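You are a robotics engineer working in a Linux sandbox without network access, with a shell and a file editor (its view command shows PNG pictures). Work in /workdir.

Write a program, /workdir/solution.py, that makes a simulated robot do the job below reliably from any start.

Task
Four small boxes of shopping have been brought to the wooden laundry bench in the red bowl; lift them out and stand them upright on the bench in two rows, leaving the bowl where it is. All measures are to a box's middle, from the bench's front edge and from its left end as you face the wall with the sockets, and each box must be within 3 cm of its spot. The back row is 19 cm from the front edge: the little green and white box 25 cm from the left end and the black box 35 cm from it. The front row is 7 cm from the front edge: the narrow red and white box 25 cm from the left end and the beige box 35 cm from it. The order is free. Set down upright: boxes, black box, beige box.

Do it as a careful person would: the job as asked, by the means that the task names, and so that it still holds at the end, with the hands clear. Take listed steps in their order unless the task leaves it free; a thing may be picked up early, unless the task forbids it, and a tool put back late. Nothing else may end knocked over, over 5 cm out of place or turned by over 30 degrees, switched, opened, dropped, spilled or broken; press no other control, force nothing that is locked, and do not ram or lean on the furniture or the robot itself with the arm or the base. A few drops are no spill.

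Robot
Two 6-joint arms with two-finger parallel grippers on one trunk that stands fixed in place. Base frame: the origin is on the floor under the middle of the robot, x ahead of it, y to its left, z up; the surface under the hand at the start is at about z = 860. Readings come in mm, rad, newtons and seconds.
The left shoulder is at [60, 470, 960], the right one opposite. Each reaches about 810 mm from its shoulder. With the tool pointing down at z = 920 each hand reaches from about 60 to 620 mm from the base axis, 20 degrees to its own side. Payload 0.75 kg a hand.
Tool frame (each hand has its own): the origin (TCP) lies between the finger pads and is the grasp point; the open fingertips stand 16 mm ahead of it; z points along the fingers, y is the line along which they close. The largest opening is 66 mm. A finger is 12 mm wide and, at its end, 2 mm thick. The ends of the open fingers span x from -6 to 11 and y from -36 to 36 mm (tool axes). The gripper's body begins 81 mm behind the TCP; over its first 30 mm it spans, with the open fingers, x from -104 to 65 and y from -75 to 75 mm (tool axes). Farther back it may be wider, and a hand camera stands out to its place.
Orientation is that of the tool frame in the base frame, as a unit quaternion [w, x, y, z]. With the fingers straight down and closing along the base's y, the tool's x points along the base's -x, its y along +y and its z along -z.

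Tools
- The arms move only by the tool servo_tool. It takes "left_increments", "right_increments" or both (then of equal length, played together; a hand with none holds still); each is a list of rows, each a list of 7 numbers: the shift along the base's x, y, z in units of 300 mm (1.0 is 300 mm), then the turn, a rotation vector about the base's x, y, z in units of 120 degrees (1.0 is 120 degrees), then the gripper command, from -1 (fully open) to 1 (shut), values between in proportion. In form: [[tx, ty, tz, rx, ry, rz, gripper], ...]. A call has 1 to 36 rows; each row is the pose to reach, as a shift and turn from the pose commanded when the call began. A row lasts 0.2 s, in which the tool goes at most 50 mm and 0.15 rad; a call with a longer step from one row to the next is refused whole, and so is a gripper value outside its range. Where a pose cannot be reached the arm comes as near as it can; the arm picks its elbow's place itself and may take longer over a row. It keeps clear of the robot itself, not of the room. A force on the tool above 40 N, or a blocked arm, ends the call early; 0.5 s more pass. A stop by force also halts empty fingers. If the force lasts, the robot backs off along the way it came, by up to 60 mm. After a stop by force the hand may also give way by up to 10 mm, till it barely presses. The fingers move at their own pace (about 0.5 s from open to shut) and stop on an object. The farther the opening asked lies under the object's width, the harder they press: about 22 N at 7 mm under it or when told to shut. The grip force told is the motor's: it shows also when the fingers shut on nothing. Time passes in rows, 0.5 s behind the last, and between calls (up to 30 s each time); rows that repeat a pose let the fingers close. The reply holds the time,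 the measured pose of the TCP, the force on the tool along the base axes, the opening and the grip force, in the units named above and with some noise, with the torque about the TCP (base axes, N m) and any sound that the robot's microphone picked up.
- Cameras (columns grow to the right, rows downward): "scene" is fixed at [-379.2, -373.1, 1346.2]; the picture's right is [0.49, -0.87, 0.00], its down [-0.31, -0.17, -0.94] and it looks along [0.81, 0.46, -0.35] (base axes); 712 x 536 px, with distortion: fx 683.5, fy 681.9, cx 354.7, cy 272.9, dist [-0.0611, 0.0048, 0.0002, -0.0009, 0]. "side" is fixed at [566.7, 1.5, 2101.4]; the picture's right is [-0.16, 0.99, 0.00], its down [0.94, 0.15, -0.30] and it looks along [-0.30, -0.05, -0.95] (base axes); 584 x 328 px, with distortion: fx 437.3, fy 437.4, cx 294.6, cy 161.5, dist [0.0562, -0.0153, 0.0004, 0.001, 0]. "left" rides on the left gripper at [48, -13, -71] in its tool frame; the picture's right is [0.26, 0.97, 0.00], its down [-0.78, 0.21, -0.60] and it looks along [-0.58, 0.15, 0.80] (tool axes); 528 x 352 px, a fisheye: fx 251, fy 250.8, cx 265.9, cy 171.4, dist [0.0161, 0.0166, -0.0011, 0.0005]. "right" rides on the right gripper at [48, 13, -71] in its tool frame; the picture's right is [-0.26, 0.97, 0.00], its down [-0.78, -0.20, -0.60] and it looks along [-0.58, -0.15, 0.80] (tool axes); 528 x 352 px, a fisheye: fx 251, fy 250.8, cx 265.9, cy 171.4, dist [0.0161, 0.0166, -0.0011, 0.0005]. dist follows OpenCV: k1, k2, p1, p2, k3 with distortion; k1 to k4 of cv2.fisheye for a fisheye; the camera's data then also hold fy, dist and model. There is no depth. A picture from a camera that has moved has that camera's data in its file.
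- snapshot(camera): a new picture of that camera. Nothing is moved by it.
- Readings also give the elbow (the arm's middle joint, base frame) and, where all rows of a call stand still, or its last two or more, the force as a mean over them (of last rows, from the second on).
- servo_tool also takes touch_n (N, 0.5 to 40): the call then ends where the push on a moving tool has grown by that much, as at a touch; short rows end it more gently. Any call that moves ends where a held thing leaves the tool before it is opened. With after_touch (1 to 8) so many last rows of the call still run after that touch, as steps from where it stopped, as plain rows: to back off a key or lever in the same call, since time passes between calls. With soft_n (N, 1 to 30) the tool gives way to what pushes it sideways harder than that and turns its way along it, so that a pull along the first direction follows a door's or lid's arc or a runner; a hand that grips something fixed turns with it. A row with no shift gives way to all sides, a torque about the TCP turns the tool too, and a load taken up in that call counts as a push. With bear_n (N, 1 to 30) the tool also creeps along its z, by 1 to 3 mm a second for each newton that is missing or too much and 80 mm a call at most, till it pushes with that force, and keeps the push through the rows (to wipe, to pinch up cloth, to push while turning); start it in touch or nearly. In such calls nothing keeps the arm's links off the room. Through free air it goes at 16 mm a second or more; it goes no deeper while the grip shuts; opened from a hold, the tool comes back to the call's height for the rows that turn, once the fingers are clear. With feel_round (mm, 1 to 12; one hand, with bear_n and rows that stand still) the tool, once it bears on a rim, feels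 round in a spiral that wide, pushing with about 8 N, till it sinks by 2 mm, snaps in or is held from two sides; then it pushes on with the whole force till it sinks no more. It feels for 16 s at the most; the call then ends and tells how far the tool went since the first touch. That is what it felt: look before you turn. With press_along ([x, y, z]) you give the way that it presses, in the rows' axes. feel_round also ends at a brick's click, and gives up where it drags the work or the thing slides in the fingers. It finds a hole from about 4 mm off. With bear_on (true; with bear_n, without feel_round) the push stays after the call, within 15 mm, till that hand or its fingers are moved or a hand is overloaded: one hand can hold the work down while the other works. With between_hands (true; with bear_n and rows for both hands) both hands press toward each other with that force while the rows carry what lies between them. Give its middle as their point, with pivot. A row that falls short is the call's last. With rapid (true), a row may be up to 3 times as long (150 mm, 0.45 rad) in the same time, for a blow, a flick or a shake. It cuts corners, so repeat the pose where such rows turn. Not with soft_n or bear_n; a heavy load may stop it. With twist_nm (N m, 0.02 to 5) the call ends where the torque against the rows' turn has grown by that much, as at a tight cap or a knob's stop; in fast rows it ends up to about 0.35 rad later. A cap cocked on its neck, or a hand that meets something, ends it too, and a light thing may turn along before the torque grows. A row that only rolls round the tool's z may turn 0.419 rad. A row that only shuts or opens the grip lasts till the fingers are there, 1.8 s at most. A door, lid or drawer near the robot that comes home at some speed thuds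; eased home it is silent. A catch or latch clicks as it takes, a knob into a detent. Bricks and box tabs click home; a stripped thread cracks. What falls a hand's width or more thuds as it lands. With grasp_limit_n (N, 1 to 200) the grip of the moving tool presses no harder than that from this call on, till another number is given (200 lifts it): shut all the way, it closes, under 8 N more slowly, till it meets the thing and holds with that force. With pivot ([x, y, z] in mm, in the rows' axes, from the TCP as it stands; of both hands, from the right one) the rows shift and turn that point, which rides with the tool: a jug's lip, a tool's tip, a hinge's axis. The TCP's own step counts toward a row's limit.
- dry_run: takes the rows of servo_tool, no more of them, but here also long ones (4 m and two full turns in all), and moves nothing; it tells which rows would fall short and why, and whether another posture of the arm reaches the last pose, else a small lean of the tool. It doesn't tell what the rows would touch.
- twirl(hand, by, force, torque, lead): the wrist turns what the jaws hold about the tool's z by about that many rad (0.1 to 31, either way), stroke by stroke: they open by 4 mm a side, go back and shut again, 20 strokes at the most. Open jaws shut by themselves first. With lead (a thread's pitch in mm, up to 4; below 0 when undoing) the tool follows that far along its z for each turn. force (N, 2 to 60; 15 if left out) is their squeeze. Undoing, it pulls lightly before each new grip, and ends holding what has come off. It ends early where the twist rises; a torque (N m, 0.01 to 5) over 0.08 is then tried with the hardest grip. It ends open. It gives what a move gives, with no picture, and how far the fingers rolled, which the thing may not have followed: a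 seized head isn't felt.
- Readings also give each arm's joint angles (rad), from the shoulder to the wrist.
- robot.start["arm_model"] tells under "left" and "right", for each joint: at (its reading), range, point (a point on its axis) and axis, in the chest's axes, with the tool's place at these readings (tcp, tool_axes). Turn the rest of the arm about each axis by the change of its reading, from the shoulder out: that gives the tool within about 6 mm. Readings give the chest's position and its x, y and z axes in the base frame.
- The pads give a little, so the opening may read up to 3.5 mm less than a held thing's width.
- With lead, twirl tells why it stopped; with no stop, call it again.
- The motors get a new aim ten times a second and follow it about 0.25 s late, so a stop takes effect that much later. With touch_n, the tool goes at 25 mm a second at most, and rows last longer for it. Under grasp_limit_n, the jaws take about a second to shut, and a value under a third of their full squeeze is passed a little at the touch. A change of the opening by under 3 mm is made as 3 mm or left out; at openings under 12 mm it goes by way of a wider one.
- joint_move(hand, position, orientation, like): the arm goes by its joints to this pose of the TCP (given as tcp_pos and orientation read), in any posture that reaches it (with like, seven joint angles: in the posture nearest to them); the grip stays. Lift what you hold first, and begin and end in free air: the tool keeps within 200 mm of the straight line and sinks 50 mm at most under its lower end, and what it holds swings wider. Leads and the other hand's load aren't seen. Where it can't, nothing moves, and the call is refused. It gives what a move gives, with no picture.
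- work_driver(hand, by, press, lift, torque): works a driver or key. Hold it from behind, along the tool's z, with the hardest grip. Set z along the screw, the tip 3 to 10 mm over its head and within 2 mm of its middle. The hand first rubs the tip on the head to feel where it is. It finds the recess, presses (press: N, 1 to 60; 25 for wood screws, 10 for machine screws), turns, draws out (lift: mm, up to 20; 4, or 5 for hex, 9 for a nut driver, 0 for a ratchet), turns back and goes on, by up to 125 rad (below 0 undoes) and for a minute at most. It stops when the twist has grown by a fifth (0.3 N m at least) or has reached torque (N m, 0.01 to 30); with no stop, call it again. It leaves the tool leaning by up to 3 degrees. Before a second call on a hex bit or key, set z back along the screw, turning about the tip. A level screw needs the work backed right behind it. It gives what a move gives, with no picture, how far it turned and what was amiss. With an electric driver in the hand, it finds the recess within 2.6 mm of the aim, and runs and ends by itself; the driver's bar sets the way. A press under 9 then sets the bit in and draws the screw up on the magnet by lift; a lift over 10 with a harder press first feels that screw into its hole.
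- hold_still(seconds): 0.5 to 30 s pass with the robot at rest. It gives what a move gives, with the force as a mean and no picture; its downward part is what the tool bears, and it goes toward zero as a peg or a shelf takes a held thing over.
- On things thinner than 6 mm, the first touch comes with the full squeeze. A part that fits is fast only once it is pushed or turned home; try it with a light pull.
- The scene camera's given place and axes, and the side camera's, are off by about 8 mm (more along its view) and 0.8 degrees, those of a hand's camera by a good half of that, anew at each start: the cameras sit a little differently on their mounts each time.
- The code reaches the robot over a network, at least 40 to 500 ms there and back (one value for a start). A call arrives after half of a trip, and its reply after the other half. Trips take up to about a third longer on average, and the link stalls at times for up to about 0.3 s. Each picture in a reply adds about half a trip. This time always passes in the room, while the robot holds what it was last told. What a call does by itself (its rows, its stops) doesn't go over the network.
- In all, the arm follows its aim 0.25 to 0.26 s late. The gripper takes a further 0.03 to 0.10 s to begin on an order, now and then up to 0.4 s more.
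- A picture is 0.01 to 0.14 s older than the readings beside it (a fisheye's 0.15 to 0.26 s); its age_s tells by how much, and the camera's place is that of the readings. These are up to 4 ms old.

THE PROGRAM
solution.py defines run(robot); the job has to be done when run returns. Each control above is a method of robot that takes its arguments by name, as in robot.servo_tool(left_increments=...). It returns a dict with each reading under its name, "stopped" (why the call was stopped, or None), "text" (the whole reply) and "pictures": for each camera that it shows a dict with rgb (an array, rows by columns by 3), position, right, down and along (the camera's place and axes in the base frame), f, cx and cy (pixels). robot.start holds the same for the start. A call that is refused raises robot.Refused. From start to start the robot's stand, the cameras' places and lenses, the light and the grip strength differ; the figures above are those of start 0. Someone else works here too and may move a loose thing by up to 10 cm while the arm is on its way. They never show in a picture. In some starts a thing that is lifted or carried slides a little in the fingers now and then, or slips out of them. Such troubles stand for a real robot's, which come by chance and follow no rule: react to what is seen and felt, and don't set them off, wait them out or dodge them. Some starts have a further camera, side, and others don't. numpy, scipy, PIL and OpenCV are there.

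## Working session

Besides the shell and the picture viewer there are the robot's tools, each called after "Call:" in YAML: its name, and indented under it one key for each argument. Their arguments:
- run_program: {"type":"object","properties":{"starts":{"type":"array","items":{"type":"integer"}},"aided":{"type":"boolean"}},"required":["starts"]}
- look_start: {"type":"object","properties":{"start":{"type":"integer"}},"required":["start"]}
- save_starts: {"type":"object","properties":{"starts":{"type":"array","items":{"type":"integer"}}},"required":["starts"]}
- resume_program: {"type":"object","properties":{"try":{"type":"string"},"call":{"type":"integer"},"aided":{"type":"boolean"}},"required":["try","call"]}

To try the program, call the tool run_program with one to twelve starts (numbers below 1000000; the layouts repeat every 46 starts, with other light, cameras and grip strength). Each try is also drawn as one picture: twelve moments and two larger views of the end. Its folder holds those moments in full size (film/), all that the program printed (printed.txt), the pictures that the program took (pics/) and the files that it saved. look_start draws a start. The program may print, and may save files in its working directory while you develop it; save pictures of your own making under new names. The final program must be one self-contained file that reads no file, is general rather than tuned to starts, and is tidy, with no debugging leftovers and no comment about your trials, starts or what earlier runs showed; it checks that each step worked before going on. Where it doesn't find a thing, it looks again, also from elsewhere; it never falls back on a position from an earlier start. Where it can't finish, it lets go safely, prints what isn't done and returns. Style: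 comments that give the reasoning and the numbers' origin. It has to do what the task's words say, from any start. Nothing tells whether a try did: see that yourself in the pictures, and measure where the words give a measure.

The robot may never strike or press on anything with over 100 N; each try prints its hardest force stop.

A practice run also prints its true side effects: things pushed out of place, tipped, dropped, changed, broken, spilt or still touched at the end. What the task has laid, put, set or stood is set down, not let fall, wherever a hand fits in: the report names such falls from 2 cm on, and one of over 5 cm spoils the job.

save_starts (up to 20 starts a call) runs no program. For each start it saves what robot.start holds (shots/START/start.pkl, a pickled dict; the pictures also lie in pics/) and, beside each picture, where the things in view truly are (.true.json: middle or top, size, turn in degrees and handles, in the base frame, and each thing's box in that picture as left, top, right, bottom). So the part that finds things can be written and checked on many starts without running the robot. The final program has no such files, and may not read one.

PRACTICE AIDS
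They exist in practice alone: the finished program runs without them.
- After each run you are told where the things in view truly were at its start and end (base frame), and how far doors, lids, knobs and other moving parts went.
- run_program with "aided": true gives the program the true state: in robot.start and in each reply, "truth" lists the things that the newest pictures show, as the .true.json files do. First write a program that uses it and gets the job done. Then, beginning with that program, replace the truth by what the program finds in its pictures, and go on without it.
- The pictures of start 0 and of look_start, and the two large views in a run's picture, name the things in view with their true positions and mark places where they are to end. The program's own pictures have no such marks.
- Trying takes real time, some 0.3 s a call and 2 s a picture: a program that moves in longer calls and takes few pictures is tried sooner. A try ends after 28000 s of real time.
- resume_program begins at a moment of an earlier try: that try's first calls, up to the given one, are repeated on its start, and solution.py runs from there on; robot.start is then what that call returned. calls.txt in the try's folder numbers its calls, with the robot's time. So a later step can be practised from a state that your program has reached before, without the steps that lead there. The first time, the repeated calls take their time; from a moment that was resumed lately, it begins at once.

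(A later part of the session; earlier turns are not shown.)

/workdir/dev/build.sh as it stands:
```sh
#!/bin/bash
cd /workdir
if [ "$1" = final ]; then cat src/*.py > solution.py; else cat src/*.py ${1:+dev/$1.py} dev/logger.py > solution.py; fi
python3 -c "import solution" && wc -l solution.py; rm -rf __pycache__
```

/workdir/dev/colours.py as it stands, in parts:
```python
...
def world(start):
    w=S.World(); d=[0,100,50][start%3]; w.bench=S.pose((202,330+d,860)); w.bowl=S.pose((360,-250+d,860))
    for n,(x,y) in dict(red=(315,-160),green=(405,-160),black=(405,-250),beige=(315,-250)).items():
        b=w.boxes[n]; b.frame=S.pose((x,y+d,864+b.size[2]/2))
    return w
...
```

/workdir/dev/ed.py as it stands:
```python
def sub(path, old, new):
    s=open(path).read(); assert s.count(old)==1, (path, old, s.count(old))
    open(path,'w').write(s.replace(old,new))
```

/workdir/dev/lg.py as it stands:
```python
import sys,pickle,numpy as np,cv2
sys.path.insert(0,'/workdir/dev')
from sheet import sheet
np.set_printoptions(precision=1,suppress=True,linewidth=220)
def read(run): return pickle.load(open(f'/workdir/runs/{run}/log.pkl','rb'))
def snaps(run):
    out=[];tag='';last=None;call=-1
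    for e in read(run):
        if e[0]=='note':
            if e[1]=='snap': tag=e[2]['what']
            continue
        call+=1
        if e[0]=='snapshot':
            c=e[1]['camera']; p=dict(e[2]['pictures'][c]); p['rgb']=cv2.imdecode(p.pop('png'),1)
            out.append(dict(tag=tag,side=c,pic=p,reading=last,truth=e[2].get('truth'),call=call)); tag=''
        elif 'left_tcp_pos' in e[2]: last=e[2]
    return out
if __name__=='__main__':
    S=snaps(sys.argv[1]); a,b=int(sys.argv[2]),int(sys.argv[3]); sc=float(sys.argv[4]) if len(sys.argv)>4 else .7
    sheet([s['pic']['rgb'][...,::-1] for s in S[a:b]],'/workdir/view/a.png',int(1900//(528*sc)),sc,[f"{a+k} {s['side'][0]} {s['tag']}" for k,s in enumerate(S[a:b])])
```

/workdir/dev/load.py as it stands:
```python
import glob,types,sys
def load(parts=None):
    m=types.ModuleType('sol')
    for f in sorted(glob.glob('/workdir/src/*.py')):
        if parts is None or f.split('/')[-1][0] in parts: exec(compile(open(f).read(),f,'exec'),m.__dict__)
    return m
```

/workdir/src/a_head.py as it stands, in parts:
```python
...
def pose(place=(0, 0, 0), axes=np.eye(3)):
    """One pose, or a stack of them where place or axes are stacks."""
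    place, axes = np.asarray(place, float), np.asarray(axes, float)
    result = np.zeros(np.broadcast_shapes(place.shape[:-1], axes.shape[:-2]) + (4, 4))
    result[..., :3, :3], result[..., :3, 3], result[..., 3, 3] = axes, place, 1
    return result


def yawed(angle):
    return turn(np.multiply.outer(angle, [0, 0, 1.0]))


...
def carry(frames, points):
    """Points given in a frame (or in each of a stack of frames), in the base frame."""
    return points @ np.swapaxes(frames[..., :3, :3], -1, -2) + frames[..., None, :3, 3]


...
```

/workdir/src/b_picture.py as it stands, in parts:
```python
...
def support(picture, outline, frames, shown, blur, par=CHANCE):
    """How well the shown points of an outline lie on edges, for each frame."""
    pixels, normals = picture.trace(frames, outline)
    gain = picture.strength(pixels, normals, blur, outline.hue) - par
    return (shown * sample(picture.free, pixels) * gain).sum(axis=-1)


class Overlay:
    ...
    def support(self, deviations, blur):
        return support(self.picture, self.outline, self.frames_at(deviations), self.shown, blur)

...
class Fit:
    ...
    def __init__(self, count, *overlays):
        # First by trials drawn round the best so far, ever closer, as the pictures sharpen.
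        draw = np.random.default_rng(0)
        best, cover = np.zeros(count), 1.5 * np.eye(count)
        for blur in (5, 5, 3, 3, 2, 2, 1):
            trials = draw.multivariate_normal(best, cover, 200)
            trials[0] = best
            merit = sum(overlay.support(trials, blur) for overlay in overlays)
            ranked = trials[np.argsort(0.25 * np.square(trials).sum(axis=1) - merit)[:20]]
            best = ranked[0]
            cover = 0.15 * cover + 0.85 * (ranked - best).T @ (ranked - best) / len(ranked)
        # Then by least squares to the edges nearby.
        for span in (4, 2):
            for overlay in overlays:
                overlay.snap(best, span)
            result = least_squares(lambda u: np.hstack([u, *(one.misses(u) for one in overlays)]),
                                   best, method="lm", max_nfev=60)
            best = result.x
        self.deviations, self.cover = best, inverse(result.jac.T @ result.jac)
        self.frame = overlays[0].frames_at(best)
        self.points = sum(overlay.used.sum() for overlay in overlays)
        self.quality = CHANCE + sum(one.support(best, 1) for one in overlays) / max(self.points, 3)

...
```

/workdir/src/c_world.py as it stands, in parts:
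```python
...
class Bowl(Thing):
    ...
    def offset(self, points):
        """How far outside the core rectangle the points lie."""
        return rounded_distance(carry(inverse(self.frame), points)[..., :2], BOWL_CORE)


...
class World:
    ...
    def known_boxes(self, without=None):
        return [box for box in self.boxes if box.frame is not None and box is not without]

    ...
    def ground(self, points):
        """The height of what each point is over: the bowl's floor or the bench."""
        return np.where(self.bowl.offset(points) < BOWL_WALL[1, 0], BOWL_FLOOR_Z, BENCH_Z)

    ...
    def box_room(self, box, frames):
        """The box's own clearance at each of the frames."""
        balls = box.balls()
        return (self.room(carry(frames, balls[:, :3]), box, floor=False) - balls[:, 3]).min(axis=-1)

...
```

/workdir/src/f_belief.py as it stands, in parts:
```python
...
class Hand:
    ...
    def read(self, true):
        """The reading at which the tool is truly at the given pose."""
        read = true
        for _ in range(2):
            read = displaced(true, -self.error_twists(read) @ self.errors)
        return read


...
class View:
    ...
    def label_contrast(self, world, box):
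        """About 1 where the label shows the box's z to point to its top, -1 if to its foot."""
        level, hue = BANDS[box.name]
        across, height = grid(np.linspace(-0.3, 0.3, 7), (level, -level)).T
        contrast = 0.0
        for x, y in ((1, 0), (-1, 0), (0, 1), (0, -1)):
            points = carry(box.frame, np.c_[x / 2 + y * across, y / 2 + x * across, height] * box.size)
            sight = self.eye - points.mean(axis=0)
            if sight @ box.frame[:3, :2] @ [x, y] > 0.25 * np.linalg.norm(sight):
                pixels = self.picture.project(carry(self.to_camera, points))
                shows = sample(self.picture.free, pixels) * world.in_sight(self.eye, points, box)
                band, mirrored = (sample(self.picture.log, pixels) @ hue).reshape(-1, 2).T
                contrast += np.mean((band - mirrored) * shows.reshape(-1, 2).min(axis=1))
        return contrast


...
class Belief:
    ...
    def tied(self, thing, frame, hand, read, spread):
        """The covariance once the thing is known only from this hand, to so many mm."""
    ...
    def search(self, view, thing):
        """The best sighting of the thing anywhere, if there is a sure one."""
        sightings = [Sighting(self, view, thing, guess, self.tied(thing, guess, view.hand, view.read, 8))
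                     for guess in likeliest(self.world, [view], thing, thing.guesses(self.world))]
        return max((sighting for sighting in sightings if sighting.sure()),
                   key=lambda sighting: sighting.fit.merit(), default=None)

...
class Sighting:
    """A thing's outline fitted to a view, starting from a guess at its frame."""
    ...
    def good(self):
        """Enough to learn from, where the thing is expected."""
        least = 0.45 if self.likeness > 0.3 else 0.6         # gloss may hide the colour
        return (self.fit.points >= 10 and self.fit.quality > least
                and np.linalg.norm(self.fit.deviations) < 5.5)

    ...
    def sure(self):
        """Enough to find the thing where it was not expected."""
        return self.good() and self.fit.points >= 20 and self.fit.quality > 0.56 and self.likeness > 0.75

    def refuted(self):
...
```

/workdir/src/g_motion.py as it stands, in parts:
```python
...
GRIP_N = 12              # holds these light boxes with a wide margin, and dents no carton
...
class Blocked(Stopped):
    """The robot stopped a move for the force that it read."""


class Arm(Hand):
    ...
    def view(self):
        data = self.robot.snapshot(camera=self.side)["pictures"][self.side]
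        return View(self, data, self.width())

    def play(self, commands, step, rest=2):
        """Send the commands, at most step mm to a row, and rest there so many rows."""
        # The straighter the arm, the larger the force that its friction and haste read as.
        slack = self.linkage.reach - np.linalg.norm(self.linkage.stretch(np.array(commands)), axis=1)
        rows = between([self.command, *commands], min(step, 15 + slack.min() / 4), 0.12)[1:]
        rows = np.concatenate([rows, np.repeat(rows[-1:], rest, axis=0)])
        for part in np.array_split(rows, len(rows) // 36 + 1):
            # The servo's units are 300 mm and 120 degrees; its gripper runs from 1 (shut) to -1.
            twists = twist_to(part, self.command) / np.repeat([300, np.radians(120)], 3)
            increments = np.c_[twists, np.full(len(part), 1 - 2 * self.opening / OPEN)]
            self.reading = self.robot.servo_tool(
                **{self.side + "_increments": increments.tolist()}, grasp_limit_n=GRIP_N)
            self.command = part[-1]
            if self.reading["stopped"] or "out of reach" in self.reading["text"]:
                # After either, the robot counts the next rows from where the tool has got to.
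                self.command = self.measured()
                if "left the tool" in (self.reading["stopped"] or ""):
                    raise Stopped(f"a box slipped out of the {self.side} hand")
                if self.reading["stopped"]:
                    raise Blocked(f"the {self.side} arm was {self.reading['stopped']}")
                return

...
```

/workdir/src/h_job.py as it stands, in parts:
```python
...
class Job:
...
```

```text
truly, parts that move: laundry bench left top drawer slides from 0 (shut) to 390 (open) mm: 0 at the start, 0 to 0 on the way, 0 at the end; ultraviolet steriliser start button slides from 0 (shut) to 3 (open) mm: -0 at the start, -0 to -0 on the way, -0 at the end; bathroom door handle turns from 0 (shut) to 40 (open) degrees: -0 at the start, -0 to -0 on the way, -0 at the end; door latch bolt slides from 0 (shut) to 9 (open) mm: -0 at the start, -0 to -0 on the way, -0 at the end; bathroom door turns from 0 (shut) to 100 (open) degrees: 92 at the start, 92 to 92 on the way, 92 at the end; electric toothbrush head turns from 0 (shut) to 360 (open) degrees: -0 at the start, -0 to -0 on the way, -0 at the end; ultrasonic cleaner start button slides from 0 (shut) to 3 (open) mm: -0 at the start, -0 to -0 on the way, -0 at the end
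All four boxes stand on their spots.

start 122: the program ran to its end; ended at 427 s after 174 calls; force stops 0; side effects: none; picture: runs/028_start122/film.png
truly, at the start (base frame, mm): laces box middle [315.0, -160.0, 924.0], turned -90.0 degrees; laundry bench top [441.0, -570.0, 860.0], turned -90.0 degrees; floss box middle [405.0, -160.0, 899.0], turned -90.0 degrees; black dye box middle [405.0, -250.0, 914.0], turned -90.0 degrees; plasters box middle [315.0, -250.0, 914.0], turned -90.0 degrees; washing up bowl middle [360.0, -250.0, 935.0], turned 0.0 degrees; comb middle [520.0, -30.0, 862.0], turned -90.0 degrees; rechargeable battery middle [580.0, -400.0, 885.0], turned -90.0 degrees; rechargeable battery middle [565.0, -440.0, 885.0], turned -90.0 degrees; folded glasses middle [570.0, 190.0, 881.0], turned -90.0 degrees; toothbrush middle [620.0, -243.0, 869.0], turned 180.0 degrees; wristwatch middle [620.0, 20.0, 865.0], turned -90.0 degrees; ultraviolet steriliser start button middle [707.0, -240.0, 900.0], slid to -0.0 (shut 0.0, open 3.0); laundry bench left top drawer middle [399.0, 25.0, 659.0], slid to 0.0 (shut 0.0, open 390.0)
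truly, at the end (base frame, mm): laces box middle [272.0, 74.0, 920.0], turned 0.0 degrees; floss box middle [393.0, 78.0, 895.0], turned 90.0 degrees; black dye box middle [389.0, -23.0, 910.0], turned -92.0 degrees; plasters box middle [268.0, -23.0, 910.0], turned -91.0 degrees; washing up bowl middle [360.0, -250.0, 935.0], turned 0.0 degrees; rechargeable battery middle [565.0, -440.0, 885.0], turned -90.0 degrees; rechargeable battery middle [580.0, -400.0, 885.0], turned -90.0 degrees; rechargeable battery middle [580.0, -480.0, 885.0], turned -90.0 degrees; comb middle [520.0, -30.0, 862.0], turned -90.0 degrees; folded glasses middle [570.0, 190.0, 881.0], turned -90.0 degrees; handkerchief middle [554.0, -615.0, 861.0], its own corners [[469.0, -526.0, 862.0], [465.0, -689.0, 862.0], [629.0, -699.0, 861.0], [634.0, -534.0, 862.0]], 100% lying open; toothbrush middle [620.0, -243.0, 869.0], turned 180.0 degrees; wristwatch middle [620.0, 20.0, 865.0], turned -90.0 degrees; electric toothbrush head middle [675.0, -675.0, 1065.0], turned to -0.0 degrees (shut 0.0, open 360.0)
truly, parts that move: ultraviolet steriliser start button slides from 0 (shut) to 3 (open) mm: -0 at the start, -0 to -0 on the way, -0 at the end; laundry bench left top drawer slides from 0 (shut) to 390 (open) mm: 0 at the start, 0 to 0 on the way, 0 at the end; bathroom door handle turns from 0 (shut) to 40 (open) degrees: -0 at the start, -0 to -0 on the way, -0 at the end; bathroom door turns from 0 (shut) to 100 (open) degrees: 92 at the start, 92 to 92 on the way, 92 at the end; door latch bolt slides from 0 (shut) to 9 (open) mm: -0 at the start, -0 to -0 on the way, -0 at the end; ultraviolet steriliser lid turns from 0 (shut) to 100 (open) degrees: -0 at the start, -0 to -0 on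 the way, -0 at the end; battery charger contact lid turns from 0 (shut) to 160 (open) degrees: -0 at the start, -0 to -0 on the way, -0 at the end; ultrasonic cleaner start button slides from 0 (shut) to 3 (open) mm: -0 at the start, -0 to -0 on the way, -0 at the end
All four boxes stand on their spots.

start 123: the program ran to its end; ended at 559 s after 243 calls; force stops 0; side effects: none; picture: runs/028_start123/film.png
truly, at the start (base frame, mm): laces box middle [315.0, -60.0, 924.0], turned -90.0 degrees; laundry bench top [441.0, -470.0, 860.0], turned -90.0 degrees; floss box middle [405.0, -60.0, 899.0], turned -90.0 degrees; black dye box middle [405.0, -150.0, 914.0], turned -90.0 degrees; plasters box middle [315.0, -150.0, 914.0], turned -90.0 degrees; washing up bowl middle [360.0, -150.0, 935.0], turned 0.0 degrees; rechargeable battery middle [580.0, -300.0, 885.0], turned -90.0 degrees; comb middle [520.0, 70.0, 862.0], turned -90.0 degrees; toothbrush middle [620.0, -143.0, 869.0], turned 180.0 degrees; rechargeable battery middle [565.0, -340.0, 885.0], turned -90.0 degrees; rechargeable battery middle [580.0, -380.0, 885.0], turned -90.0 degrees; folded glasses middle [570.0, 290.0, 881.0], turned -90.0 degrees; ultraviolet steriliser start button middle [707.0, -140.0, 900.0], slid to -0.0 (shut 0.0, open 3.0); wristwatch middle [620.0, 120.0, 865.0], turned -90.0 degrees
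truly, at the end (base frame, mm): laces box middle [270.0, 178.0, 920.0], turned -90.0 degrees; laundry bench top [441.0, -470.0, 860.0], turned -90.0 degrees; floss box middle [392.0, 178.0, 895.0], turned 90.0 degrees; black dye box middle [391.0, 78.0, 910.0], turned -91.0 degrees; plasters box middle [272.0, 79.0, 910.0], turned -90.0 degrees; washing up bowl middle [360.0, -150.0, 935.0], turned 0.0 degrees; comb middle [520.0, 70.0, 862.0], turned -90.0 degrees; rechargeable battery middle [565.0, -340.0, 885.0], turned -90.0 degrees; rechargeable battery middle [580.0, -380.0, 885.0], turned -90.0 degrees; handkerchief middle [554.0, -515.0, 861.0], its own corners [[469.0, -426.0, 862.0], [465.0, -589.0, 862.0], [629.0, -599.0, 861.0], [634.0, -434.0, 862.0]], 100% lying open; rechargeable battery middle [580.0, -300.0, 885.0], turned -90.0 degrees; folded glasses middle [570.0, 290.0, 881.0], turned -90.0 degrees; wristwatch middle [620.0, 120.0, 865.0], turned -90.0 degrees; electric toothbrush head middle [675.0, -575.0, 1065.0], turned to -0.0 degrees (shut 0.0, open 360.0); bobbin middle [550.0, -680.0, 866.0], turned -90.0 degrees; electric toothbrush middle [685.0, -575.0, 965.0], turned -90.0 degrees
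truly, parts that move: ultraviolet steriliser start button slides from 0 (shut) to 3 (open) mm: -0 at the start, -0 to -0 on the way, -0 at the end; laundry bench left top drawer slides from 0 (shut) to 390 (open) mm: 0 at the start, 0 to 0 on the way, 0 at the end; bathroom door handle turns from 0 (shut) to 40 (open) degrees: -0 at the start, -0 to -0 on the way, -0 at the end; bathroom door turns from 0 (shut) to 100 (open) degrees: 92 at the start, 92 to 92 on the way, 92 at the end; battery charger contact lid turns from 0 (shut) to 160 (open) degrees: -0 at the start, -0 to -0 on the way, -0 at the end; electric toothbrush head turns from 0 (shut) to 360 (open) degrees: -0 at the start, -0 to -0 on the way, -0 at the end; ultrasonic cleaner start button slides from 0 (shut) to 3 (open) mm: -0 at the start, -0 to -0 on the way, -0 at the end; ultraviolet steriliser lid turns from 0 (shut) to 100 (open) degrees: -0 at the start, -0 to -0 on the way, -0 at the end
All four boxes stand on their spots.

start 124: the program ran to its end; ended at 381 s after 173 calls; force stops 0; side effects: none; picture: runs/028_start124/film.png
truly, at the start (base frame, mm): laces box middle [315.0, -110.0, 924.0], turned -90.0 degrees; laundry bench top [441.0, -520.0, 860.0], turned -90.0 degrees; floss box middle [405.0, -110.0, 899.0], turned -90.0 degrees; black dye box middle [405.0, -200.0, 914.0], turned -90.0 degrees; plasters box middle [315.0, -200.0, 914.0], turned -90.0 degrees; washing up bowl middle [360.0, -200.0, 935.0], turned 0.0 degrees; comb middle [520.0, 20.0, 862.0], turned -90.0 degrees; folded glasses middle [570.0, 240.0, 881.0], turned -90.0 degrees; toothbrush middle [620.0, -193.0, 869.0], turned 180.0 degrees; rechargeable battery middle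 [565.0, -390.0, 885.0], turned -90.0 degrees; wristwatch middle [620.0, 70.0, 865.0], turned -90.0 degrees; laundry bench left top drawer middle [399.0, 75.0, 659.0], slid to 0.0 (shut 0.0, open 390.0); rechargeable battery middle [580.0, -430.0, 885.0], turned -90.0 degrees
truly, at the end (base frame, mm): laces box middle [268.0, 127.0, 920.0], turned -90.0 degrees; laundry bench top [441.0, -520.0, 860.0], turned -90.0 degrees; floss box middle [391.0, 129.0, 895.0], turned 91.0 degrees; black dye box middle [391.0, 25.0, 910.0], turned -90.0 degrees; plasters box middle [272.0, 27.0, 910.0], turned -90.0 degrees; washing up bowl middle [360.0, -200.0, 935.0], turned 0.0 degrees; rechargeable battery middle [565.0, -390.0, 885.0], turned -90.0 degrees; rechargeable battery middle [580.0, -430.0, 885.0], turned -90.0 degrees; comb middle [520.0, 20.0, 862.0], turned -90.0 degrees; rechargeable battery middle [580.0, -350.0, 885.0], turned -90.0 degrees; handkerchief middle [554.0, -565.0, 861.0], its own corners [[469.0, -476.0, 862.0], [465.0, -639.0, 862.0], [629.0, -649.0, 861.0], [634.0, -484.0, 862.0]], 100% lying open; folded glasses middle [570.0, 240.0, 881.0], turned -90.0 degrees; wristwatch middle [620.0, 70.0, 865.0], turned -90.0 degrees; electric toothbrush head middle [675.0, -625.0, 1065.0], turned to -0.0 degrees (shut 0.0, open 360.0); toothbrush middle [620.0, -193.0, 869.0], turned 180.0 degrees
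truly, parts that move: laundry bench left top drawer slides from 0 (shut) to 390 (open) mm: 0 at the start, 0 to 0 on the way, 0 at the end; bathroom door handle turns from 0 (shut) to 40 (open) degrees: -0 at the start, -0 to -0 on the way, -0 at the end; bathroom door turns from 0 (shut) to 100 (open) degrees: 92 at the start, 92 to 92 on the way, 92 at the end; ultraviolet steriliser start button slides from 0 (shut) to 3 (open) mm: -0 at the start, -0 to -0 on the way, -0 at the end; battery charger contact lid turns from 0 (shut) to 160 (open) degrees: -0 at the start, -0 to -0 on the way, -0 at the end; door latch bolt slides from 0 (shut) to 9 (open) mm: -0 at the start, -0 to -0 on the way, -0 at the end; electric toothbrush head turns from 0 (shut) to 360 (open) degrees: -0 at the start, -0 to -0 on the way, -0 at the end; ultraviolet steriliser lid turns from 0 (shut) to 100 (open) degrees: -0 at the start, -0 to -0 on the way, -0 at the end
All four boxes stand on their spots.

start 125: the program ran to its end; ended at 505 s after 194 calls; force stops 0; side effects: none; picture: runs/028_start125/film.png
truly, at the start (base frame, mm): laces box middle [315.0, -160.0, 924.0], turned -90.0 degrees; laundry bench top [441.0, -570.0, 860.0], turned -90.0 degrees; floss box middle [405.0, -160.0, 899.0], turned -90.0 degrees; black dye box middle [405.0, -250.0, 914.0], turned -90.0 degrees; plasters box middle [315.0, -250.0, 914.0], turned -90.0 degrees; washing up bowl middle [360.0, -250.0, 935.0], turned 0.0 degrees; comb middle [520.0, -30.0, 862.0], turned -90.0 degrees; folded glasses middle [570.0, 190.0, 881.0], turned -90.0 degrees; wristwatch middle [620.0, 20.0, 865.0], turned -90.0 degrees; toothbrush middle [620.0, -242.0, 869.0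], turned -180.0 degrees; rechargeable battery middle [580.0, -400.0, 885.0], turned -90.0 degrees; laundry bench left top drawer middle [399.0, 25.0, 659.0], slid to 0.0 (shut 0.0, open 390.0); rechargeable battery middle [565.0, -440.0, 885.0], turned -90.0 degrees
truly, at the end (base frame, mm): laces box middle [273.0, 79.0, 920.0], turned -91.0 degrees; laundry bench top [441.0, -570.0, 860.0], turned -90.0 degrees; floss box middle [392.0, 78.0, 895.0], turned 90.0 degrees; black dye box middle [392.0, -22.0, 910.0], turned -90.0 degrees; plasters box middle [272.0, -23.0, 910.0], turned -90.0 degrees; washing up bowl middle [360.0, -250.0, 935.0], turned 0.0 degrees; rechargeable battery middle [565.0, -440.0, 885.0], turned -90.0 degrees; rechargeable battery middle [580.0, -400.0, 885.0], turned -90.0 degrees; rechargeable battery middle [580.0, -480.0, 885.0], turned -90.0 degrees; comb middle [520.0, -30.0, 862.0], turned -90.0 degrees; folded glasses middle [570.0, 190.0, 881.0], turned -90.0 degrees; handkerchief middle [554.0, -615.0, 861.0], its own corners [[469.0, -526.0, 862.0], [465.0, -689.0, 862.0], [629.0, -699.0, 861.0], [634.0, -534.0, 862.0]], 100% lying open; toothbrush middle [620.0, -242.0, 869.0], turned -180.0 degrees; wristwatch middle [620.0, 20.0, 865.0], turned -90.0 degrees; electric toothbrush head middle [676.0, -675.0, 1065.0], turned to -0.0 degrees (shut 0.0, open 360.0)
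truly, parts that move: laundry bench left top drawer slides from 0 (shut) to 390 (open) mm: 0 at the start, 0 to 0 on the way, 0 at the end; electric toothbrush head turns from 0 (shut) to 360 (open) degrees: -0 at the start, -0 to -0 on the way, -0 at the end; bathroom door handle turns from 0 (shut) to 40 (open) degrees: -0 at the start, -0 to -0 on the way, -0 at the end; door latch bolt slides from 0 (shut) to 9 (open) mm: -0 at the start, -0 to -0 on the way, -0 at the end; bathroom door turns from 0 (shut) to 100 (open) degrees: 92 at the start, 92 to 92 on the way, 92 at the end; ultraviolet steriliser start button slides from 0 (shut) to 3 (open) mm: -0 at the start, -0 to -0 on the way, -0 at the end; ultrasonic cleaner start button slides from 0 (shut) to 3 (open) mm: -0 at the start, -0 to -0 on the way, -0 at the end
Trying again: a box slipped out of the right hand.
All four boxes stand on their spots.

start 126: the program ran to its end; ended at 592 s after 243 calls; force stops 0; side effects: none; picture: runs/028_start126/film.png
truly, at the start (base frame, mm): laces box middle [315.0, -60.0, 924.0], turned -90.0 degrees; laundry bench top [441.0, -470.0, 860.0], turned -90.0 degrees; floss box middle [405.0, -60.0, 899.0], turned -90.0 degrees; black dye box middle [405.0, -150.0, 914.0], turned -90.0 degrees; plasters box middle [315.0, -150.0, 914.0], turned -90.0 degrees; washing up bowl middle [360.0, -150.0, 935.0], turned 0.0 degrees; mouth guard middle [529.0, -120.0, 865.0], turned -90.0 degrees; comb middle [520.0, 70.0, 862.0], turned -90.0 degrees; toothbrush middle [620.0, -143.0, 869.0], turned 180.0 degrees; rechargeable battery middle [580.0, -300.0, 885.0], turned -90.0 degrees; rechargeable battery middle [565.0, -340.0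, 885.0], turned -90.0 degrees; rechargeable battery middle [580.0, -380.0, 885.0], turned -90.0 degrees; ultraviolet steriliser start button middle [707.0, -140.0, 900.0], slid to -0.0 (shut 0.0, open 3.0); folded glasses middle [570.0, 290.0, 881.0], turned -90.0 degrees; wristwatch middle [620.0, 120.0, 865.0], turned -90.0 degrees
truly, at the end (base frame, mm): laces box middle [270.0, 182.0, 920.0], turned 180.0 degrees; laundry bench top [441.0, -470.0, 860.0], turned -90.0 degrees; floss box middle [389.0, 176.0, 895.0], turned 89.0 degrees; black dye box middle [391.0, 77.0, 910.0], turned -90.0 degrees; plasters box middle [271.0, 78.0, 910.0], turned -90.0 degrees; washing up bowl middle [360.0, -150.0, 935.0], turned 0.0 degrees; comb middle [520.0, 70.0, 862.0], turned -90.0 degrees; rechargeable battery middle [565.0, -340.0, 885.0], turned -90.0 degrees; rechargeable battery middle [580.0, -380.0, 885.0], turned -90.0 degrees; handkerchief middle [554.0, -515.0, 861.0], its own corners [[469.0, -426.0, 862.0], [465.0, -589.0, 862.0], [629.0, -599.0, 861.0], [634.0, -434.0, 862.0]], 100% lying open; folded glasses middle [570.0, 290.0, 881.0], turned -90.0 degrees; rechargeable battery middle [580.0, -300.0, 885.0], turned -90.0 degrees; wristwatch middle [620.0, 120.0, 865.0], turned -90.0 degrees; electric toothbrush head middle [675.0, -575.0, 1065.0], turned to -0.0 degrees (shut 0.0, open 360.0); mouth guard middle [529.0, -120.0, 865.0], turned -90.0 degrees; bobbin middle [550.0, -680.0, 866.0], turned -90.0 degrees
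truly, parts that move: ultraviolet steriliser start button slides from 0 (shut) to 3 (open) mm: -0 at the start, -0 to -0 on the way, -0 at the end; bathroom door handle turns from 0 (shut) to 40 (open) degrees: -0 at the start, -0 to -0 on the way, -0 at the end; bathroom door turns from 0 (shut) to 100 (open) degrees: 92 at the start, 92 to 92 on the way, 92 at the end; battery charger contact lid turns from 0 (shut) to 160 (open) degrees: -0 at the start, -0 to -0 on the way, -0 at the end; laundry bench left top drawer slides from 0 (shut) to 390 (open) mm: 0 at the start, 0 to 0 on the way, 0 at the end; ultrasonic cleaner start button slides from 0 (shut) to 3 (open) mm: -0 at the start, -0 to -0 on the way, -0 at the end; ultraviolet steriliser lid turns from 0 (shut) to 100 (open) degrees: -0 at the start, -0 to -0 on the way, -0 at the end; electric toothbrush head turns from 0 (shut) to 360 (open) degrees: -0 at the start, -0 to -0 on the way, -0 at the end
Trying again: a box slipped out of the right hand.
All four boxes stand on their spots.

start 127: the program ran to its end; ended at 527 s after 225 calls; force stops 0; side effects: none; picture: runs/028_start127/film.png
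truly, at the start (base frame, mm): laces box middle [315.0, -110.0, 924.0], turned -90.0 degrees; laundry bench top [441.0, -520.0, 860.0], turned -90.0 degrees; floss box middle [405.0, -110.0, 899.0], turned -90.0 degrees; black dye box middle [405.0, -200.0, 914.0], turned -90.0 degrees; plasters box middle [315.0, -200.0, 914.0], turned -90.0 degrees; washing up bowl middle [360.0, -200.0, 935.0], turned 0.0 degrees; comb middle [520.0, 20.0, 862.0], turned -90.0 degrees; toothbrush middle [620.0, -192.0, 869.0], turned -180.0 degrees; rechargeable battery middle [580.0, -350.0, 885.0], turned -90.0 degrees; folded glasses middle [570.0, 240.0, 881.0], turned -90.0 degrees; rechargeable battery middle [565.0, -390.0, 885.0], turned -90.0 degrees; wristwatch middle [620.0, 70.0, 865.0], turned -90.0 degrees; rechargeable battery middle [580.0, -430.0, 885.0], turned -90.0 degrees; laundry bench left top drawer middle [399.0, 75.0, 659.0], slid to 0.0 (shut 0.0, open 390.0); ultraviolet steriliser start button middle [707.0, -190.0, 900.0], slid to -0.0 (shut 0.0, open 3.0)
truly, at the end (base frame, mm): laces box middle [271.0, 132.0, 920.0], turned 180.0 degrees; laundry bench top [441.0, -520.0, 860.0], turned -90.0 degrees; floss box middle [390.0, 129.0, 895.0], turned 90.0 degrees; black dye box middle [390.0, 27.0, 910.0], turned -90.0 degrees; plasters box middle [271.0, 30.0, 910.0], turned -90.0 degrees; washing up bowl middle [360.0, -200.0, 935.0], turned 0.0 degrees; rechargeable battery middle [565.0, -390.0, 885.0], turned -90.0 degrees; rechargeable battery middle [580.0, -430.0, 885.0], turned -90.0 degrees; comb middle [520.0, 20.0, 862.0], turned -90.0 degrees; rechargeable battery middle [580.0, -350.0, 885.0], turned -90.0 degrees; handkerchief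 middle [554.0, -565.0, 861.0], its own corners [[469.0, -476.0, 862.0], [465.0, -639.0, 862.0], [629.0, -649.0, 861.0], [634.0, -484.0, 862.0]], 100% lying open; folded glasses middle [570.0, 240.0, 881.0], turned -90.0 degrees; wristwatch middle [620.0, 70.0, 865.0], turned -90.0 degrees; electric toothbrush head middle [676.0, -625.0, 1065.0], turned to -0.0 degrees (shut 0.0, open 360.0); toothbrush middle [620.0, -192.0, 869.0], turned -180.0 degrees
truly, parts that move: laundry bench left top drawer slides from 0 (shut) to 390 (open) mm: 0 at the start, 0 to 0 on the way, 0 at the end; ultraviolet steriliser start button slides from 0 (shut) to 3 (open) mm: -0 at the start, -0 to -0 on the way, -0 at the end; electric toothbrush head turns from 0 (shut) to 360 (open) degrees: -0 at the start, -0 to -0 on the way, -0 at the end; bathroom door handle turns from 0 (shut) to 40 (open) degrees: -0 at the start, -0 to -0 on the way, -0 at the end; bathroom door turns from 0 (shut) to 100 (open) degrees: 92 at the start, 92 to 92 on the way, 92 at the end; door latch bolt slides from 0 (shut) to 9 (open) mm: -0 at the start, -0 to -0 on the way, -0 at the end; ultrasonic cleaner start button slides from 0 (shut) to 3 (open) mm: -0 at the start, -0 to -0 on the way, -0 at the end; ultraviolet steriliser lid turns from 0 (shut) to 100 (open) degrees: -0 at the start, -0 to -0 on the way, -0 at the end
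All four boxes stand on their spots.

start 128: the program ran to its end; ended at 618 s after 248 calls; force stops 0; side effects: none; picture: runs/028_start128/film.png
truly, at the start (base frame, mm): laces box middle [315.0, -160.0, 924.0], turned -90.0 degrees; laundry bench top [441.0, -570.0, 860.0], turned -90.0 degrees; floss box middle [405.0, -160.0, 899.0], turned -90.0 degrees; black dye box middle [405.0, -250.0, 914.0], turned -90.0 degrees; plasters box middle [315.0, -250.0, 914.0], turned -90.0 degrees; washing up bowl middle [360.0, -250.0, 935.0], turned 0.0 degrees; comb middle [520.0, -30.0, 862.0], turned -90.0 degrees; toothbrush middle [620.0, -243.0, 869.0], turned 180.0 degrees; rechargeable battery middle [580.0, -400.0, 885.0], turned -90.0 degrees; rechargeable battery middle [565.0, -440.0, 885.0], turned -90.0 degrees; folded glasses middle [570.0, 190.0, 881.0], turned -90.0 degrees; wristwatch middle [620.0, 20.0, 865.0], turned -90.0 degrees; rechargeable battery middle [580.0, -480.0, 885.0], turned -90.0 degrees; ultraviolet steriliser start button middle [707.0, -240.0, 900.0], slid to -0.0 (shut 0.0, open 3.0); laundry bench left top drawer middle [399.0, 25.0, 659.0], slid to 0.0 (shut 0.0, open 390.0)
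truly, at the end (base frame, mm): laces box middle [273.0, 78.0, 920.0], turned 179.0 degrees; laundry bench top [441.0, -570.0, 860.0], turned -90.0 degrees; floss box middle [393.0, 76.0, 895.0], turned -91.0 degrees; black dye box middle [393.0, -22.0, 910.0], turned -90.0 degrees; plasters box middle [274.0, -22.0, 910.0], turned -89.0 degrees; washing up bowl middle [360.0, -250.0, 935.0], turned 0.0 degrees; rechargeable battery middle [565.0, -440.0, 885.0], turned -90.0 degrees; rechargeable battery middle [580.0, -400.0, 885.0], turned -90.0 degrees; rechargeable battery middle [580.0, -480.0, 885.0], turned -90.0 degrees; comb middle [520.0, -30.0, 862.0], turned -90.0 degrees; folded glasses middle [570.0, 190.0, 881.0], turned -90.0 degrees; handkerchief middle [554.0, -615.0, 861.0], its own corners [[469.0, -526.0, 862.0], [465.0, -689.0, 862.0], [629.0, -699.0, 861.0], [634.0, -534.0, 862.0]], 100% lying open; toothbrush middle [620.0, -243.0, 869.0], turned 180.0 degrees; wristwatch middle [620.0, 20.0, 865.0], turned -90.0 degrees; electric toothbrush head middle [675.0, -675.0, 1065.0], turned to -0.0 degrees (shut 0.0, open 360.0)
truly, parts that move: ultraviolet steriliser start button slides from 0 (shut) to 3 (open) mm: -0 at the start, -0 to -0 on the way, -0 at the end; laundry bench left top drawer slides from 0 (shut) to 390 (open) mm: 0 at the start, 0 to 0 on the way, 0 at the end; electric toothbrush head turns from 0 (shut) to 360 (open) degrees: -0 at the start, -0 to -0 on the way, -0 at the end; bathroom door handle turns from 0 (shut) to 40 (open) degrees: -0 at the start, -0 to -0 on the way, -0 at the end; door latch bolt slides from 0 (shut) to 9 (open) mm: -0 at the start, -0 to -0 on the way, -0 at the end; bathroom door turns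 from 0 (shut) to 100 (open) degrees: 92 at the start, 92 to 92 on the way, 92 at the end; ultrasonic cleaner start button slides from 0 (shut) to 3 (open) mm: -0 at the start, -0 to -0 on the way, -0 at the end; ultrasonic cleaner lid turns from 0 (shut) to 100 (open) degrees: -0 at the start, -0 to -0 on the way, -0 at the end
Trying again: a box slipped out of the right hand.
Trying again: the beige box is not where it was.
All four boxes stand on their spots.

start 129: the program ran to its end; ended at 577 s after 222 calls; force stops 0; side effects: none; picture: runs/028_start129/film.png
truly, at the start (base frame, mm): laces box middle [315.0, -60.0, 924.0], turned -90.0 degrees; laundry bench top [441.0, -470.0, 860.0], turned -90.0 degrees; floss box middle [405.0, -60.0, 899.0], turned -90.0 degrees; black dye box middle [405.0, -150.0, 914.0], turned -90.0 degrees; plasters box middle [315.0, -150.0, 914.0], turned -90.0 degrees; washing up bowl middle [360.0, -150.0, 935.0], turned 0.0 degrees; comb middle [520.0, 70.0, 862.0], turned -90.0 degrees; mouth guard middle [530.0, -120.0, 865.0], turned -90.0 degrees; folded glasses middle [570.0, 290.0, 881.0], turned -90.0 degrees; rechargeable battery middle [580.0, -300.0, 885.0], turned -90.0 degrees; wristwatch middle [620.0, 120.0, 865.0], turned -90.0 degrees; rechargeable battery middle [565.0, -340.0, 885.0], turned -90.0 degrees; toothbrush middle [620.0, -142.0, 869.0], turned -180.0 degrees; rechargeable battery middle [580.0, -380.0, 885.0], turned -90.0 degrees; laundry bench left top drawer middle [399.0, 125.0, 659.0], slid to 0.0 (shut 0.0, open 390.0); ultrasonic cleaner start button middle [712.0, 200.0, 915.0], slid to -0.0 (shut 0.0, open 3.0)
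truly, at the end (base frame, mm): laces box middle [273.0, 178.0, 920.0], turned -90.0 degrees; laundry bench top [441.0, -470.0, 860.0], turned -90.0 degrees; floss box middle [393.0, 178.0, 895.0], turned 90.0 degrees; black dye box middle [393.0, 78.0, 910.0], turned -90.0 degrees; plasters box middle [273.0, 79.0, 910.0], turned -90.0 degrees; washing up bowl middle [360.0, -150.0, 935.0], turned 0.0 degrees; comb middle [520.0, 70.0, 862.0], turned -90.0 degrees; rechargeable battery middle [565.0, -340.0, 885.0], turned -90.0 degrees; rechargeable battery middle [580.0, -380.0, 885.0], turned -90.0 degrees; handkerchief middle [554.0, -515.0, 861.0], its own corners [[469.0, -426.0, 862.0], [465.0, -589.0, 862.0], [629.0, -599.0, 861.0], [634.0, -434.0, 862.0]], 100% lying open; folded glasses middle [570.0, 290.0, 881.0], turned -90.0 degrees; rechargeable battery middle [580.0, -300.0, 885.0], turned -90.0 degrees; wristwatch middle [620.0, 120.0, 865.0], turned -90.0 degrees; electric toothbrush head middle [676.0, -575.0, 1065.0], turned to -0.0 degrees (shut 0.0, open 360.0); mouth guard middle [530.0, -120.0, 865.0], turned -90.0 degrees; bobbin middle [550.0, -680.0, 866.0], turned -90.0 degrees
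truly, parts that move: laundry bench left top drawer slides from 0 (shut) to 390 (open) mm: 0 at the start, 0 to 0 on the way, 0 at the end; ultrasonic cleaner start button slides from 0 (shut) to 3 (open) mm: -0 at the start, -0 to -0 on the way, -0 at the end; bathroom door handle turns from 0 (shut) to 40 (open) degrees: -0 at the start, -0 to -0 on the way, -0 at the end; bathroom door turns from 0 (shut) to 100 (open) degrees: 92 at the start, 92 to 92 on the way, 92 at the end; ultraviolet steriliser start button slides from 0 (shut) to 3 (open) mm: -0 at the start, -0 to -0 on the way, -0 at the end; battery charger contact lid turns from 0 (shut) to 160 (open) degrees: -0 at the start, -0 to -0 on the way, -0 at the end; electric toothbrush head turns from 0 (shut) to 360 (open) degrees: -0 at the start, -0 to -0 on the way, -0 at the end; door latch bolt slides from 0 (shut) to 9 (open) mm: -0 at the start, -0 to -0 on the way, -0 at the end
All four boxes stand on their spots.
```

```bash
cd /workdir; export OMP_NUM_THREADS=1; for s in 120 125 126 128; do echo "== $s"; python3 dev/show.py 028_start$s txrH | cut -c1-150; done
```

```text
== 120
[18] t=45 black right room 12 [ 403. -146.  927.] y90 l20 -> [247. 123. 923.] y90 l20
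[42] t=108 black left room 22 [248. 124. 923.] y-90 l15 -> [389.  81. 923.] y-90 l15
[67] t=162 red right room 21 [314. -61. 953.] y90 l25 -> [260. 111. 949.] y60 l25
  #27 hand w49.0 change [ 3.4  0.1  6.  -0.1 -0.9  0.1] tilt 1
[92] t=245 red left room 22 [258. 112. 936.] y-120 l15 -> [269. 181. 936.] y-90 l15
[117] t=298 green right room 11 [403. -60. 908.] y90 l30 -> [245.  66. 904.] y-15 l30
[142] t=354 green left room 21 [243.  64. 904.] y-15 l35 -> [389. 180. 904.] y-90 l35
  #47 hand w24.5 change [ 15.1   0.4  27.4   0.1 -41.5   0.2] tilt 41
[168] t=415 beige right room 13 [ 314. -150.  927.] y90 l15 -> [245.  96. 923.] y75 l15
  #54 hand w29.2 change [ 8.5 -0.1 42.5 -0.1 -1.5 -0.1] tilt 2
[191] t=468 beige right room 11 [ 311. -148.  927.] y91 l15 -> [290.  96. 923.] y60 l15
  #60 hand w29.2 change [ 8.9 -0.2 32.  -0.  -2.4 -0.3] tilt 3
end t=539 calls 221 pictures 65
== 125
[18] t=49 black right room 15 [ 407. -250.  938.] y-90 l-0 -> [389. -26. 934.] y-91 l-0
   !! call 31 stopped in row 15 (right hand): the held thing left the tool; the commanded pose is now th 
   ** [31] ('a box slipped out of the right hand',)
      recover black true None tilt None high None err  up [0. 0. 1.] votes [0.02, 0.0, -0.01]
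[38] t=97 black right room 6 [ 391. -232.  938.] y95 l-5 -> [261. -24. 934.] y89 l-5
[64] t=173 black left room 22 [258. -24. 923.] y-92 l20 -> [393. -24. 923.] y-90 l20
[88] t=229 red right room 22 [ 316. -162.  953.] y90 l20 -> [271.  79. 949.] y90 l20
[114] t=292 green right room 15 [ 405. -161.  908.] y90 l25 -> [245. -51. 904.] y-30 l25
[138] t=362 green left room 13 [249. -50. 904.] y-31 l25 -> [391.  78. 904.] y-90 l25
[164] t=428 beige right room 18 [ 317. -252.  927.] y90 l-10 -> [272. -22. 923.] y90 l-10
end t=504 calls 194 pictures 59
== 126
[18] t=43 black right room 15 [ 413. -153.  938.] y91 l15 -> [251.  90. 934.] y76 l15
[42] t=107 black left room 22 [252.  92. 923.] y-105 l15 -> [397.  77. 923.] y-90 l15
[67] t=161 red right room 21 [320. -64. 953.] y90 l25 -> [250. 109. 949.] y75 l25
  #26 hand w49.1 change [ 7.  -0.1 18.7  0.2 -1.7 -0.1] tilt 2
[92] t=244 red left room 22 [248. 110. 936.] y-16 l15 -> [274. 178. 936.] y-90 l15
  #33 hand w48.9 change [ 0.6  0.2  5.  -0.  -4.   0. ] tilt 3
[117] t=300 green right room 13 [408. -63. 908.] y90 l20 -> [249. 108. 904.] y30 l20
[142] t=360 green left room 14 [248. 109. 904.] y29 l20 -> [394. 178. 904.] y-90 l20
[168] t=423 beige right room 14 [ 318. -152.  927.] y90 l15 -> [249.  93. 923.] y75 l15
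   !! call 182 stopped in row 9 (right hand): the held thing left the tool; the commanded pose is now the 
   ** [182] ('a box slipped out of the right hand',)
      recover beige true None tilt None high None err  up [0. 0. 1.] votes [0.72, 0.0, 0.0]
[189] t=474 beige right room 14 [ 310. -151.  927.] y91 l15 -> [249.  94. 923.] y75 l15
[213] t=526 beige left room 21 [248.  96. 934.] y75 l-10 -> [274.  79. 934.] y90 l-10
  #68 hand w29.1 change [-1.7  0.1 13.5  0.2  1.5 -0.2] tilt 1
end t=591 calls 243 pictures 73
== 128
[18] t=48 black right room 15 [ 407. -249.  938.] y-89 l-0 -> [390. -26. 934.] y-90 l-0
[42] t=102 red right room 14 [ 315. -163.  953.] y90 l30 -> [273.  74. 949.] y0 l30
  #19 hand w49.2 change [ 8.  -0.3 16.4  0.2 -1.1 -0.1] tilt 2
[67] t=159 green right room 11 [ 405. -162.  908.] y90 l30 -> [248. -38. 904.] y-15 l30
   !! call 80 stopped in row 9 (right hand): the held thing left the tool; the commanded pose is now the 
   ** [80] ('a box slipped out of the right hand',)
      recover green true None tilt None high None err  up [0. 0. 1.] votes [0.63, 0.0, 0.22]
[87] t=232 green right room 9 [ 391. -159.  908.] y83 l30 -> [414.  97. 904.] y45 l30
[111] t=310 green left room 21 [414.  99. 904.] y-135 l5 -> [393.  77. 904.] y-90 l5
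[137] t=376 red left room 22 [273.  65. 936.] y-73 l15 -> [274.  79. 936.] y-90 l15
[161] t=420 black left room 22 [390. -32. 923.] y-91 l25 -> [397. -20. 923.] y-89 l25
   ** [163] ('the beige box is not where it was',)
      recover beige true None tilt None high None err  up [0. 0. 1.] votes [0.72, 0.0, 0.03]
[171] t=450 black left room 22 [390. -33. 923.] y-91 l25 -> [397. -21. 923.] y-89 l25
  #58 hand w49.0 change [12.1  0.6 32.9 -0.2 -1.3  0.5] tilt 2
[193] t=499 black left room 22 [386. -34. 923.] y-92 l25 -> [397. -21. 923.] y-89 l25
[216] t=537 beige right room 16 [ 320. -252.  938.] y-91 l5 -> [277. -22. 934.] y-89 l5
end t=618 calls 248 pictures 76
```

View /workdir/runs/028_start128/film.png

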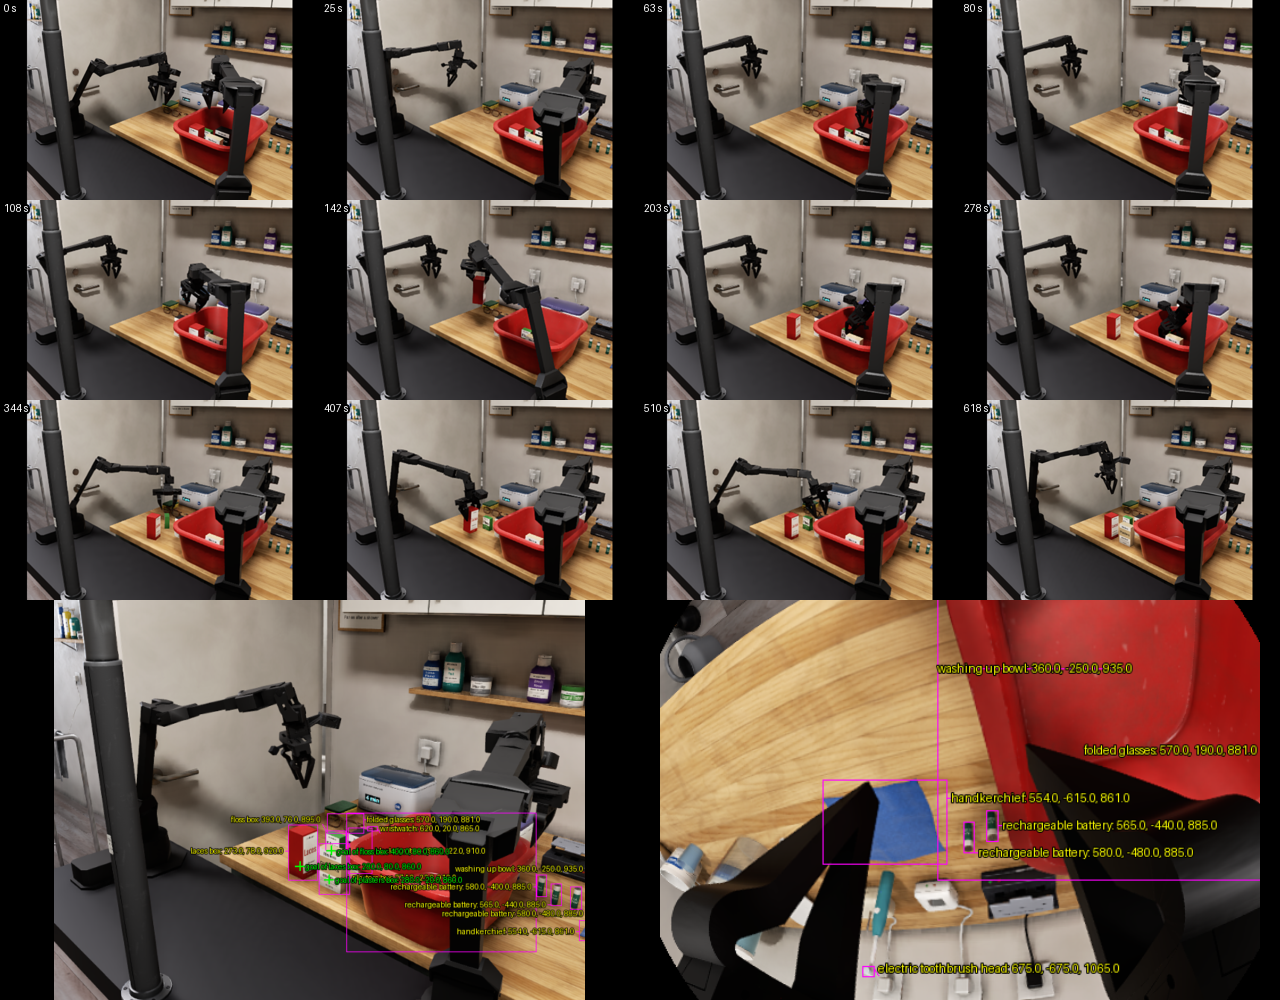

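```bash
cd /workdir; rm -rf src_old7; cp -r src src_old7; python3 - <<'E'
import sys; sys.path.insert(0,'dev')
from ed import sub
sub('src/b_picture.py','''        # First by trials drawn round the best so far, ever closer, as the pictures sharpen.
        draw = np.random.default_rng(0)
        best, cover = np.zeros(count), 1.5 * np.eye(count)
        for blur in (5, 5, 3, 3, 2, 2, 1):
            trials = draw.multivariate_normal(best, cover, 200)
            trials[0] = best
            merit = sum(overlay.support(trials, blur) for overlay in overlays)
            ranked = trials[np.argsort(0.25 * np.square(trials).sum(axis=1) - merit)[:20]]
''','''        # First by guesses drawn round the best so far, ever closer, as the pictures sharpen.
        draw = np.random.default_rng(0)
        best, cover = np.zeros(count), 1.5 * np.eye(count)
        for blur in (5, 5, 3, 3, 2, 2, 1):
            guesses = draw.multivariate_normal(best, cover, 200)
            guesses[0] = best
            merit = sum(overlay.support(guesses, blur) for overlay in overlays)
            ranked = guesses[np.argsort(0.25 * np.square(guesses).sum(axis=1) - merit)[:20]]
''')
sub('src/g_motion.py','''            self.reading = self.robot.servo_tool(
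                **{self.side + "_increments": increments.tolist()}, grasp_limit_n=GRIP_N)
''','''            try:
                self.reading = self.robot.servo_tool(
                    **{self.side + "_increments": increments.tolist()}, grasp_limit_n=GRIP_N)
            except self.robot.Refused as reason:
                raise Blocked(f"a move of the {self.side} arm was refused: {reason}") from reason
''')
sub('src/g_motion.py','''    """The robot stopped a move for the force that it read."""''','''    """A move cannot be made, or the robot stopped it for the force that it read."""''')
sub('src/f_belief.py','''        sightings = [Sighting(self, view, thing, guess, self.tied(thing, guess, view.hand, view.read, 8))
''','''        hand, read = view.hand, view.read
        sightings = [Sighting(self, view, thing, guess, self.tied(thing, guess, hand, read, 8))
''')
sub('src/f_belief.py','''        return self.good() and self.fit.points >= 20 and self.fit.quality > 0.56 and self.likeness > 0.75
''','''        return (self.good() and self.fit.points >= 20
                and self.fit.quality > 0.56 and self.likeness > 0.75)
''')
sub('src/f_belief.py','''            points = carry(box.frame, np.c_[x / 2 + y * across, y / 2 + x * across, height] * box.size)
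''','''            on_face = np.c_[x / 2 + y * across, y / 2 + x * across, height]
            points = carry(box.frame, on_face * box.size)
''')
E
cat > dev/mover.py <<'E'


# ---- development: the belief is made wrong, as if someone had moved a thing
_rng=np.random.default_rng(); _next=next_move; _LEFT=[3]; _move=Job.move
def _note_move(self,box,tr):
    print('move',box.name,tr.linkage.side,box.frame[:2,3].round(),'to',tr.place[:2,3].round())
    return _move(self,box,tr)
Job.move=_note_move
def next_move(world,linkages,waiting):
    if _LEFT[0] and waiting and _rng.random()<0.5:
        kind=_rng.choice(['first','first','other','bowl']); 
        for _ in range(200):
            a=_rng.uniform(0,6.28); r=_rng.uniform(12,100); d=pose((r*np.cos(a),r*np.sin(a),0))
            if kind=='bowl':
                if abs(d[0,3])>30 or d[1,3]>20: continue
                for t in [b for b in world.known_boxes() if world.bowl.offset(b.frame[None,:3,3])[0]<45]+[world.bowl]: t.frame=d@t.frame
                name='bowl'
            else:
                box=waiting[0] if kind=='first' else world.known_boxes()[_rng.integers(len(world.known_boxes()))]
                f=d@box.frame@pose(axes=yawed(_rng.uniform(-.3,.3)))
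                if world.box_room(box,f[None])[0]<12 or f[0,3]<240 or world.ground(f[None,:3,3])[0]!=world.ground(box.frame[None,:3,3])[0]: continue
                box.frame=f; name=box.name
            _LEFT[0]-=1; print('   SHIFT',name,d[:2,3].round()); break
    return _next(world,linkages,waiting)
E
dev/build.sh mover; awk 'length>104{print FILENAME": "FNR": "length}' src/*.py
```

```text
1757 solution.py
src/f_belief.py: 105: 105
```

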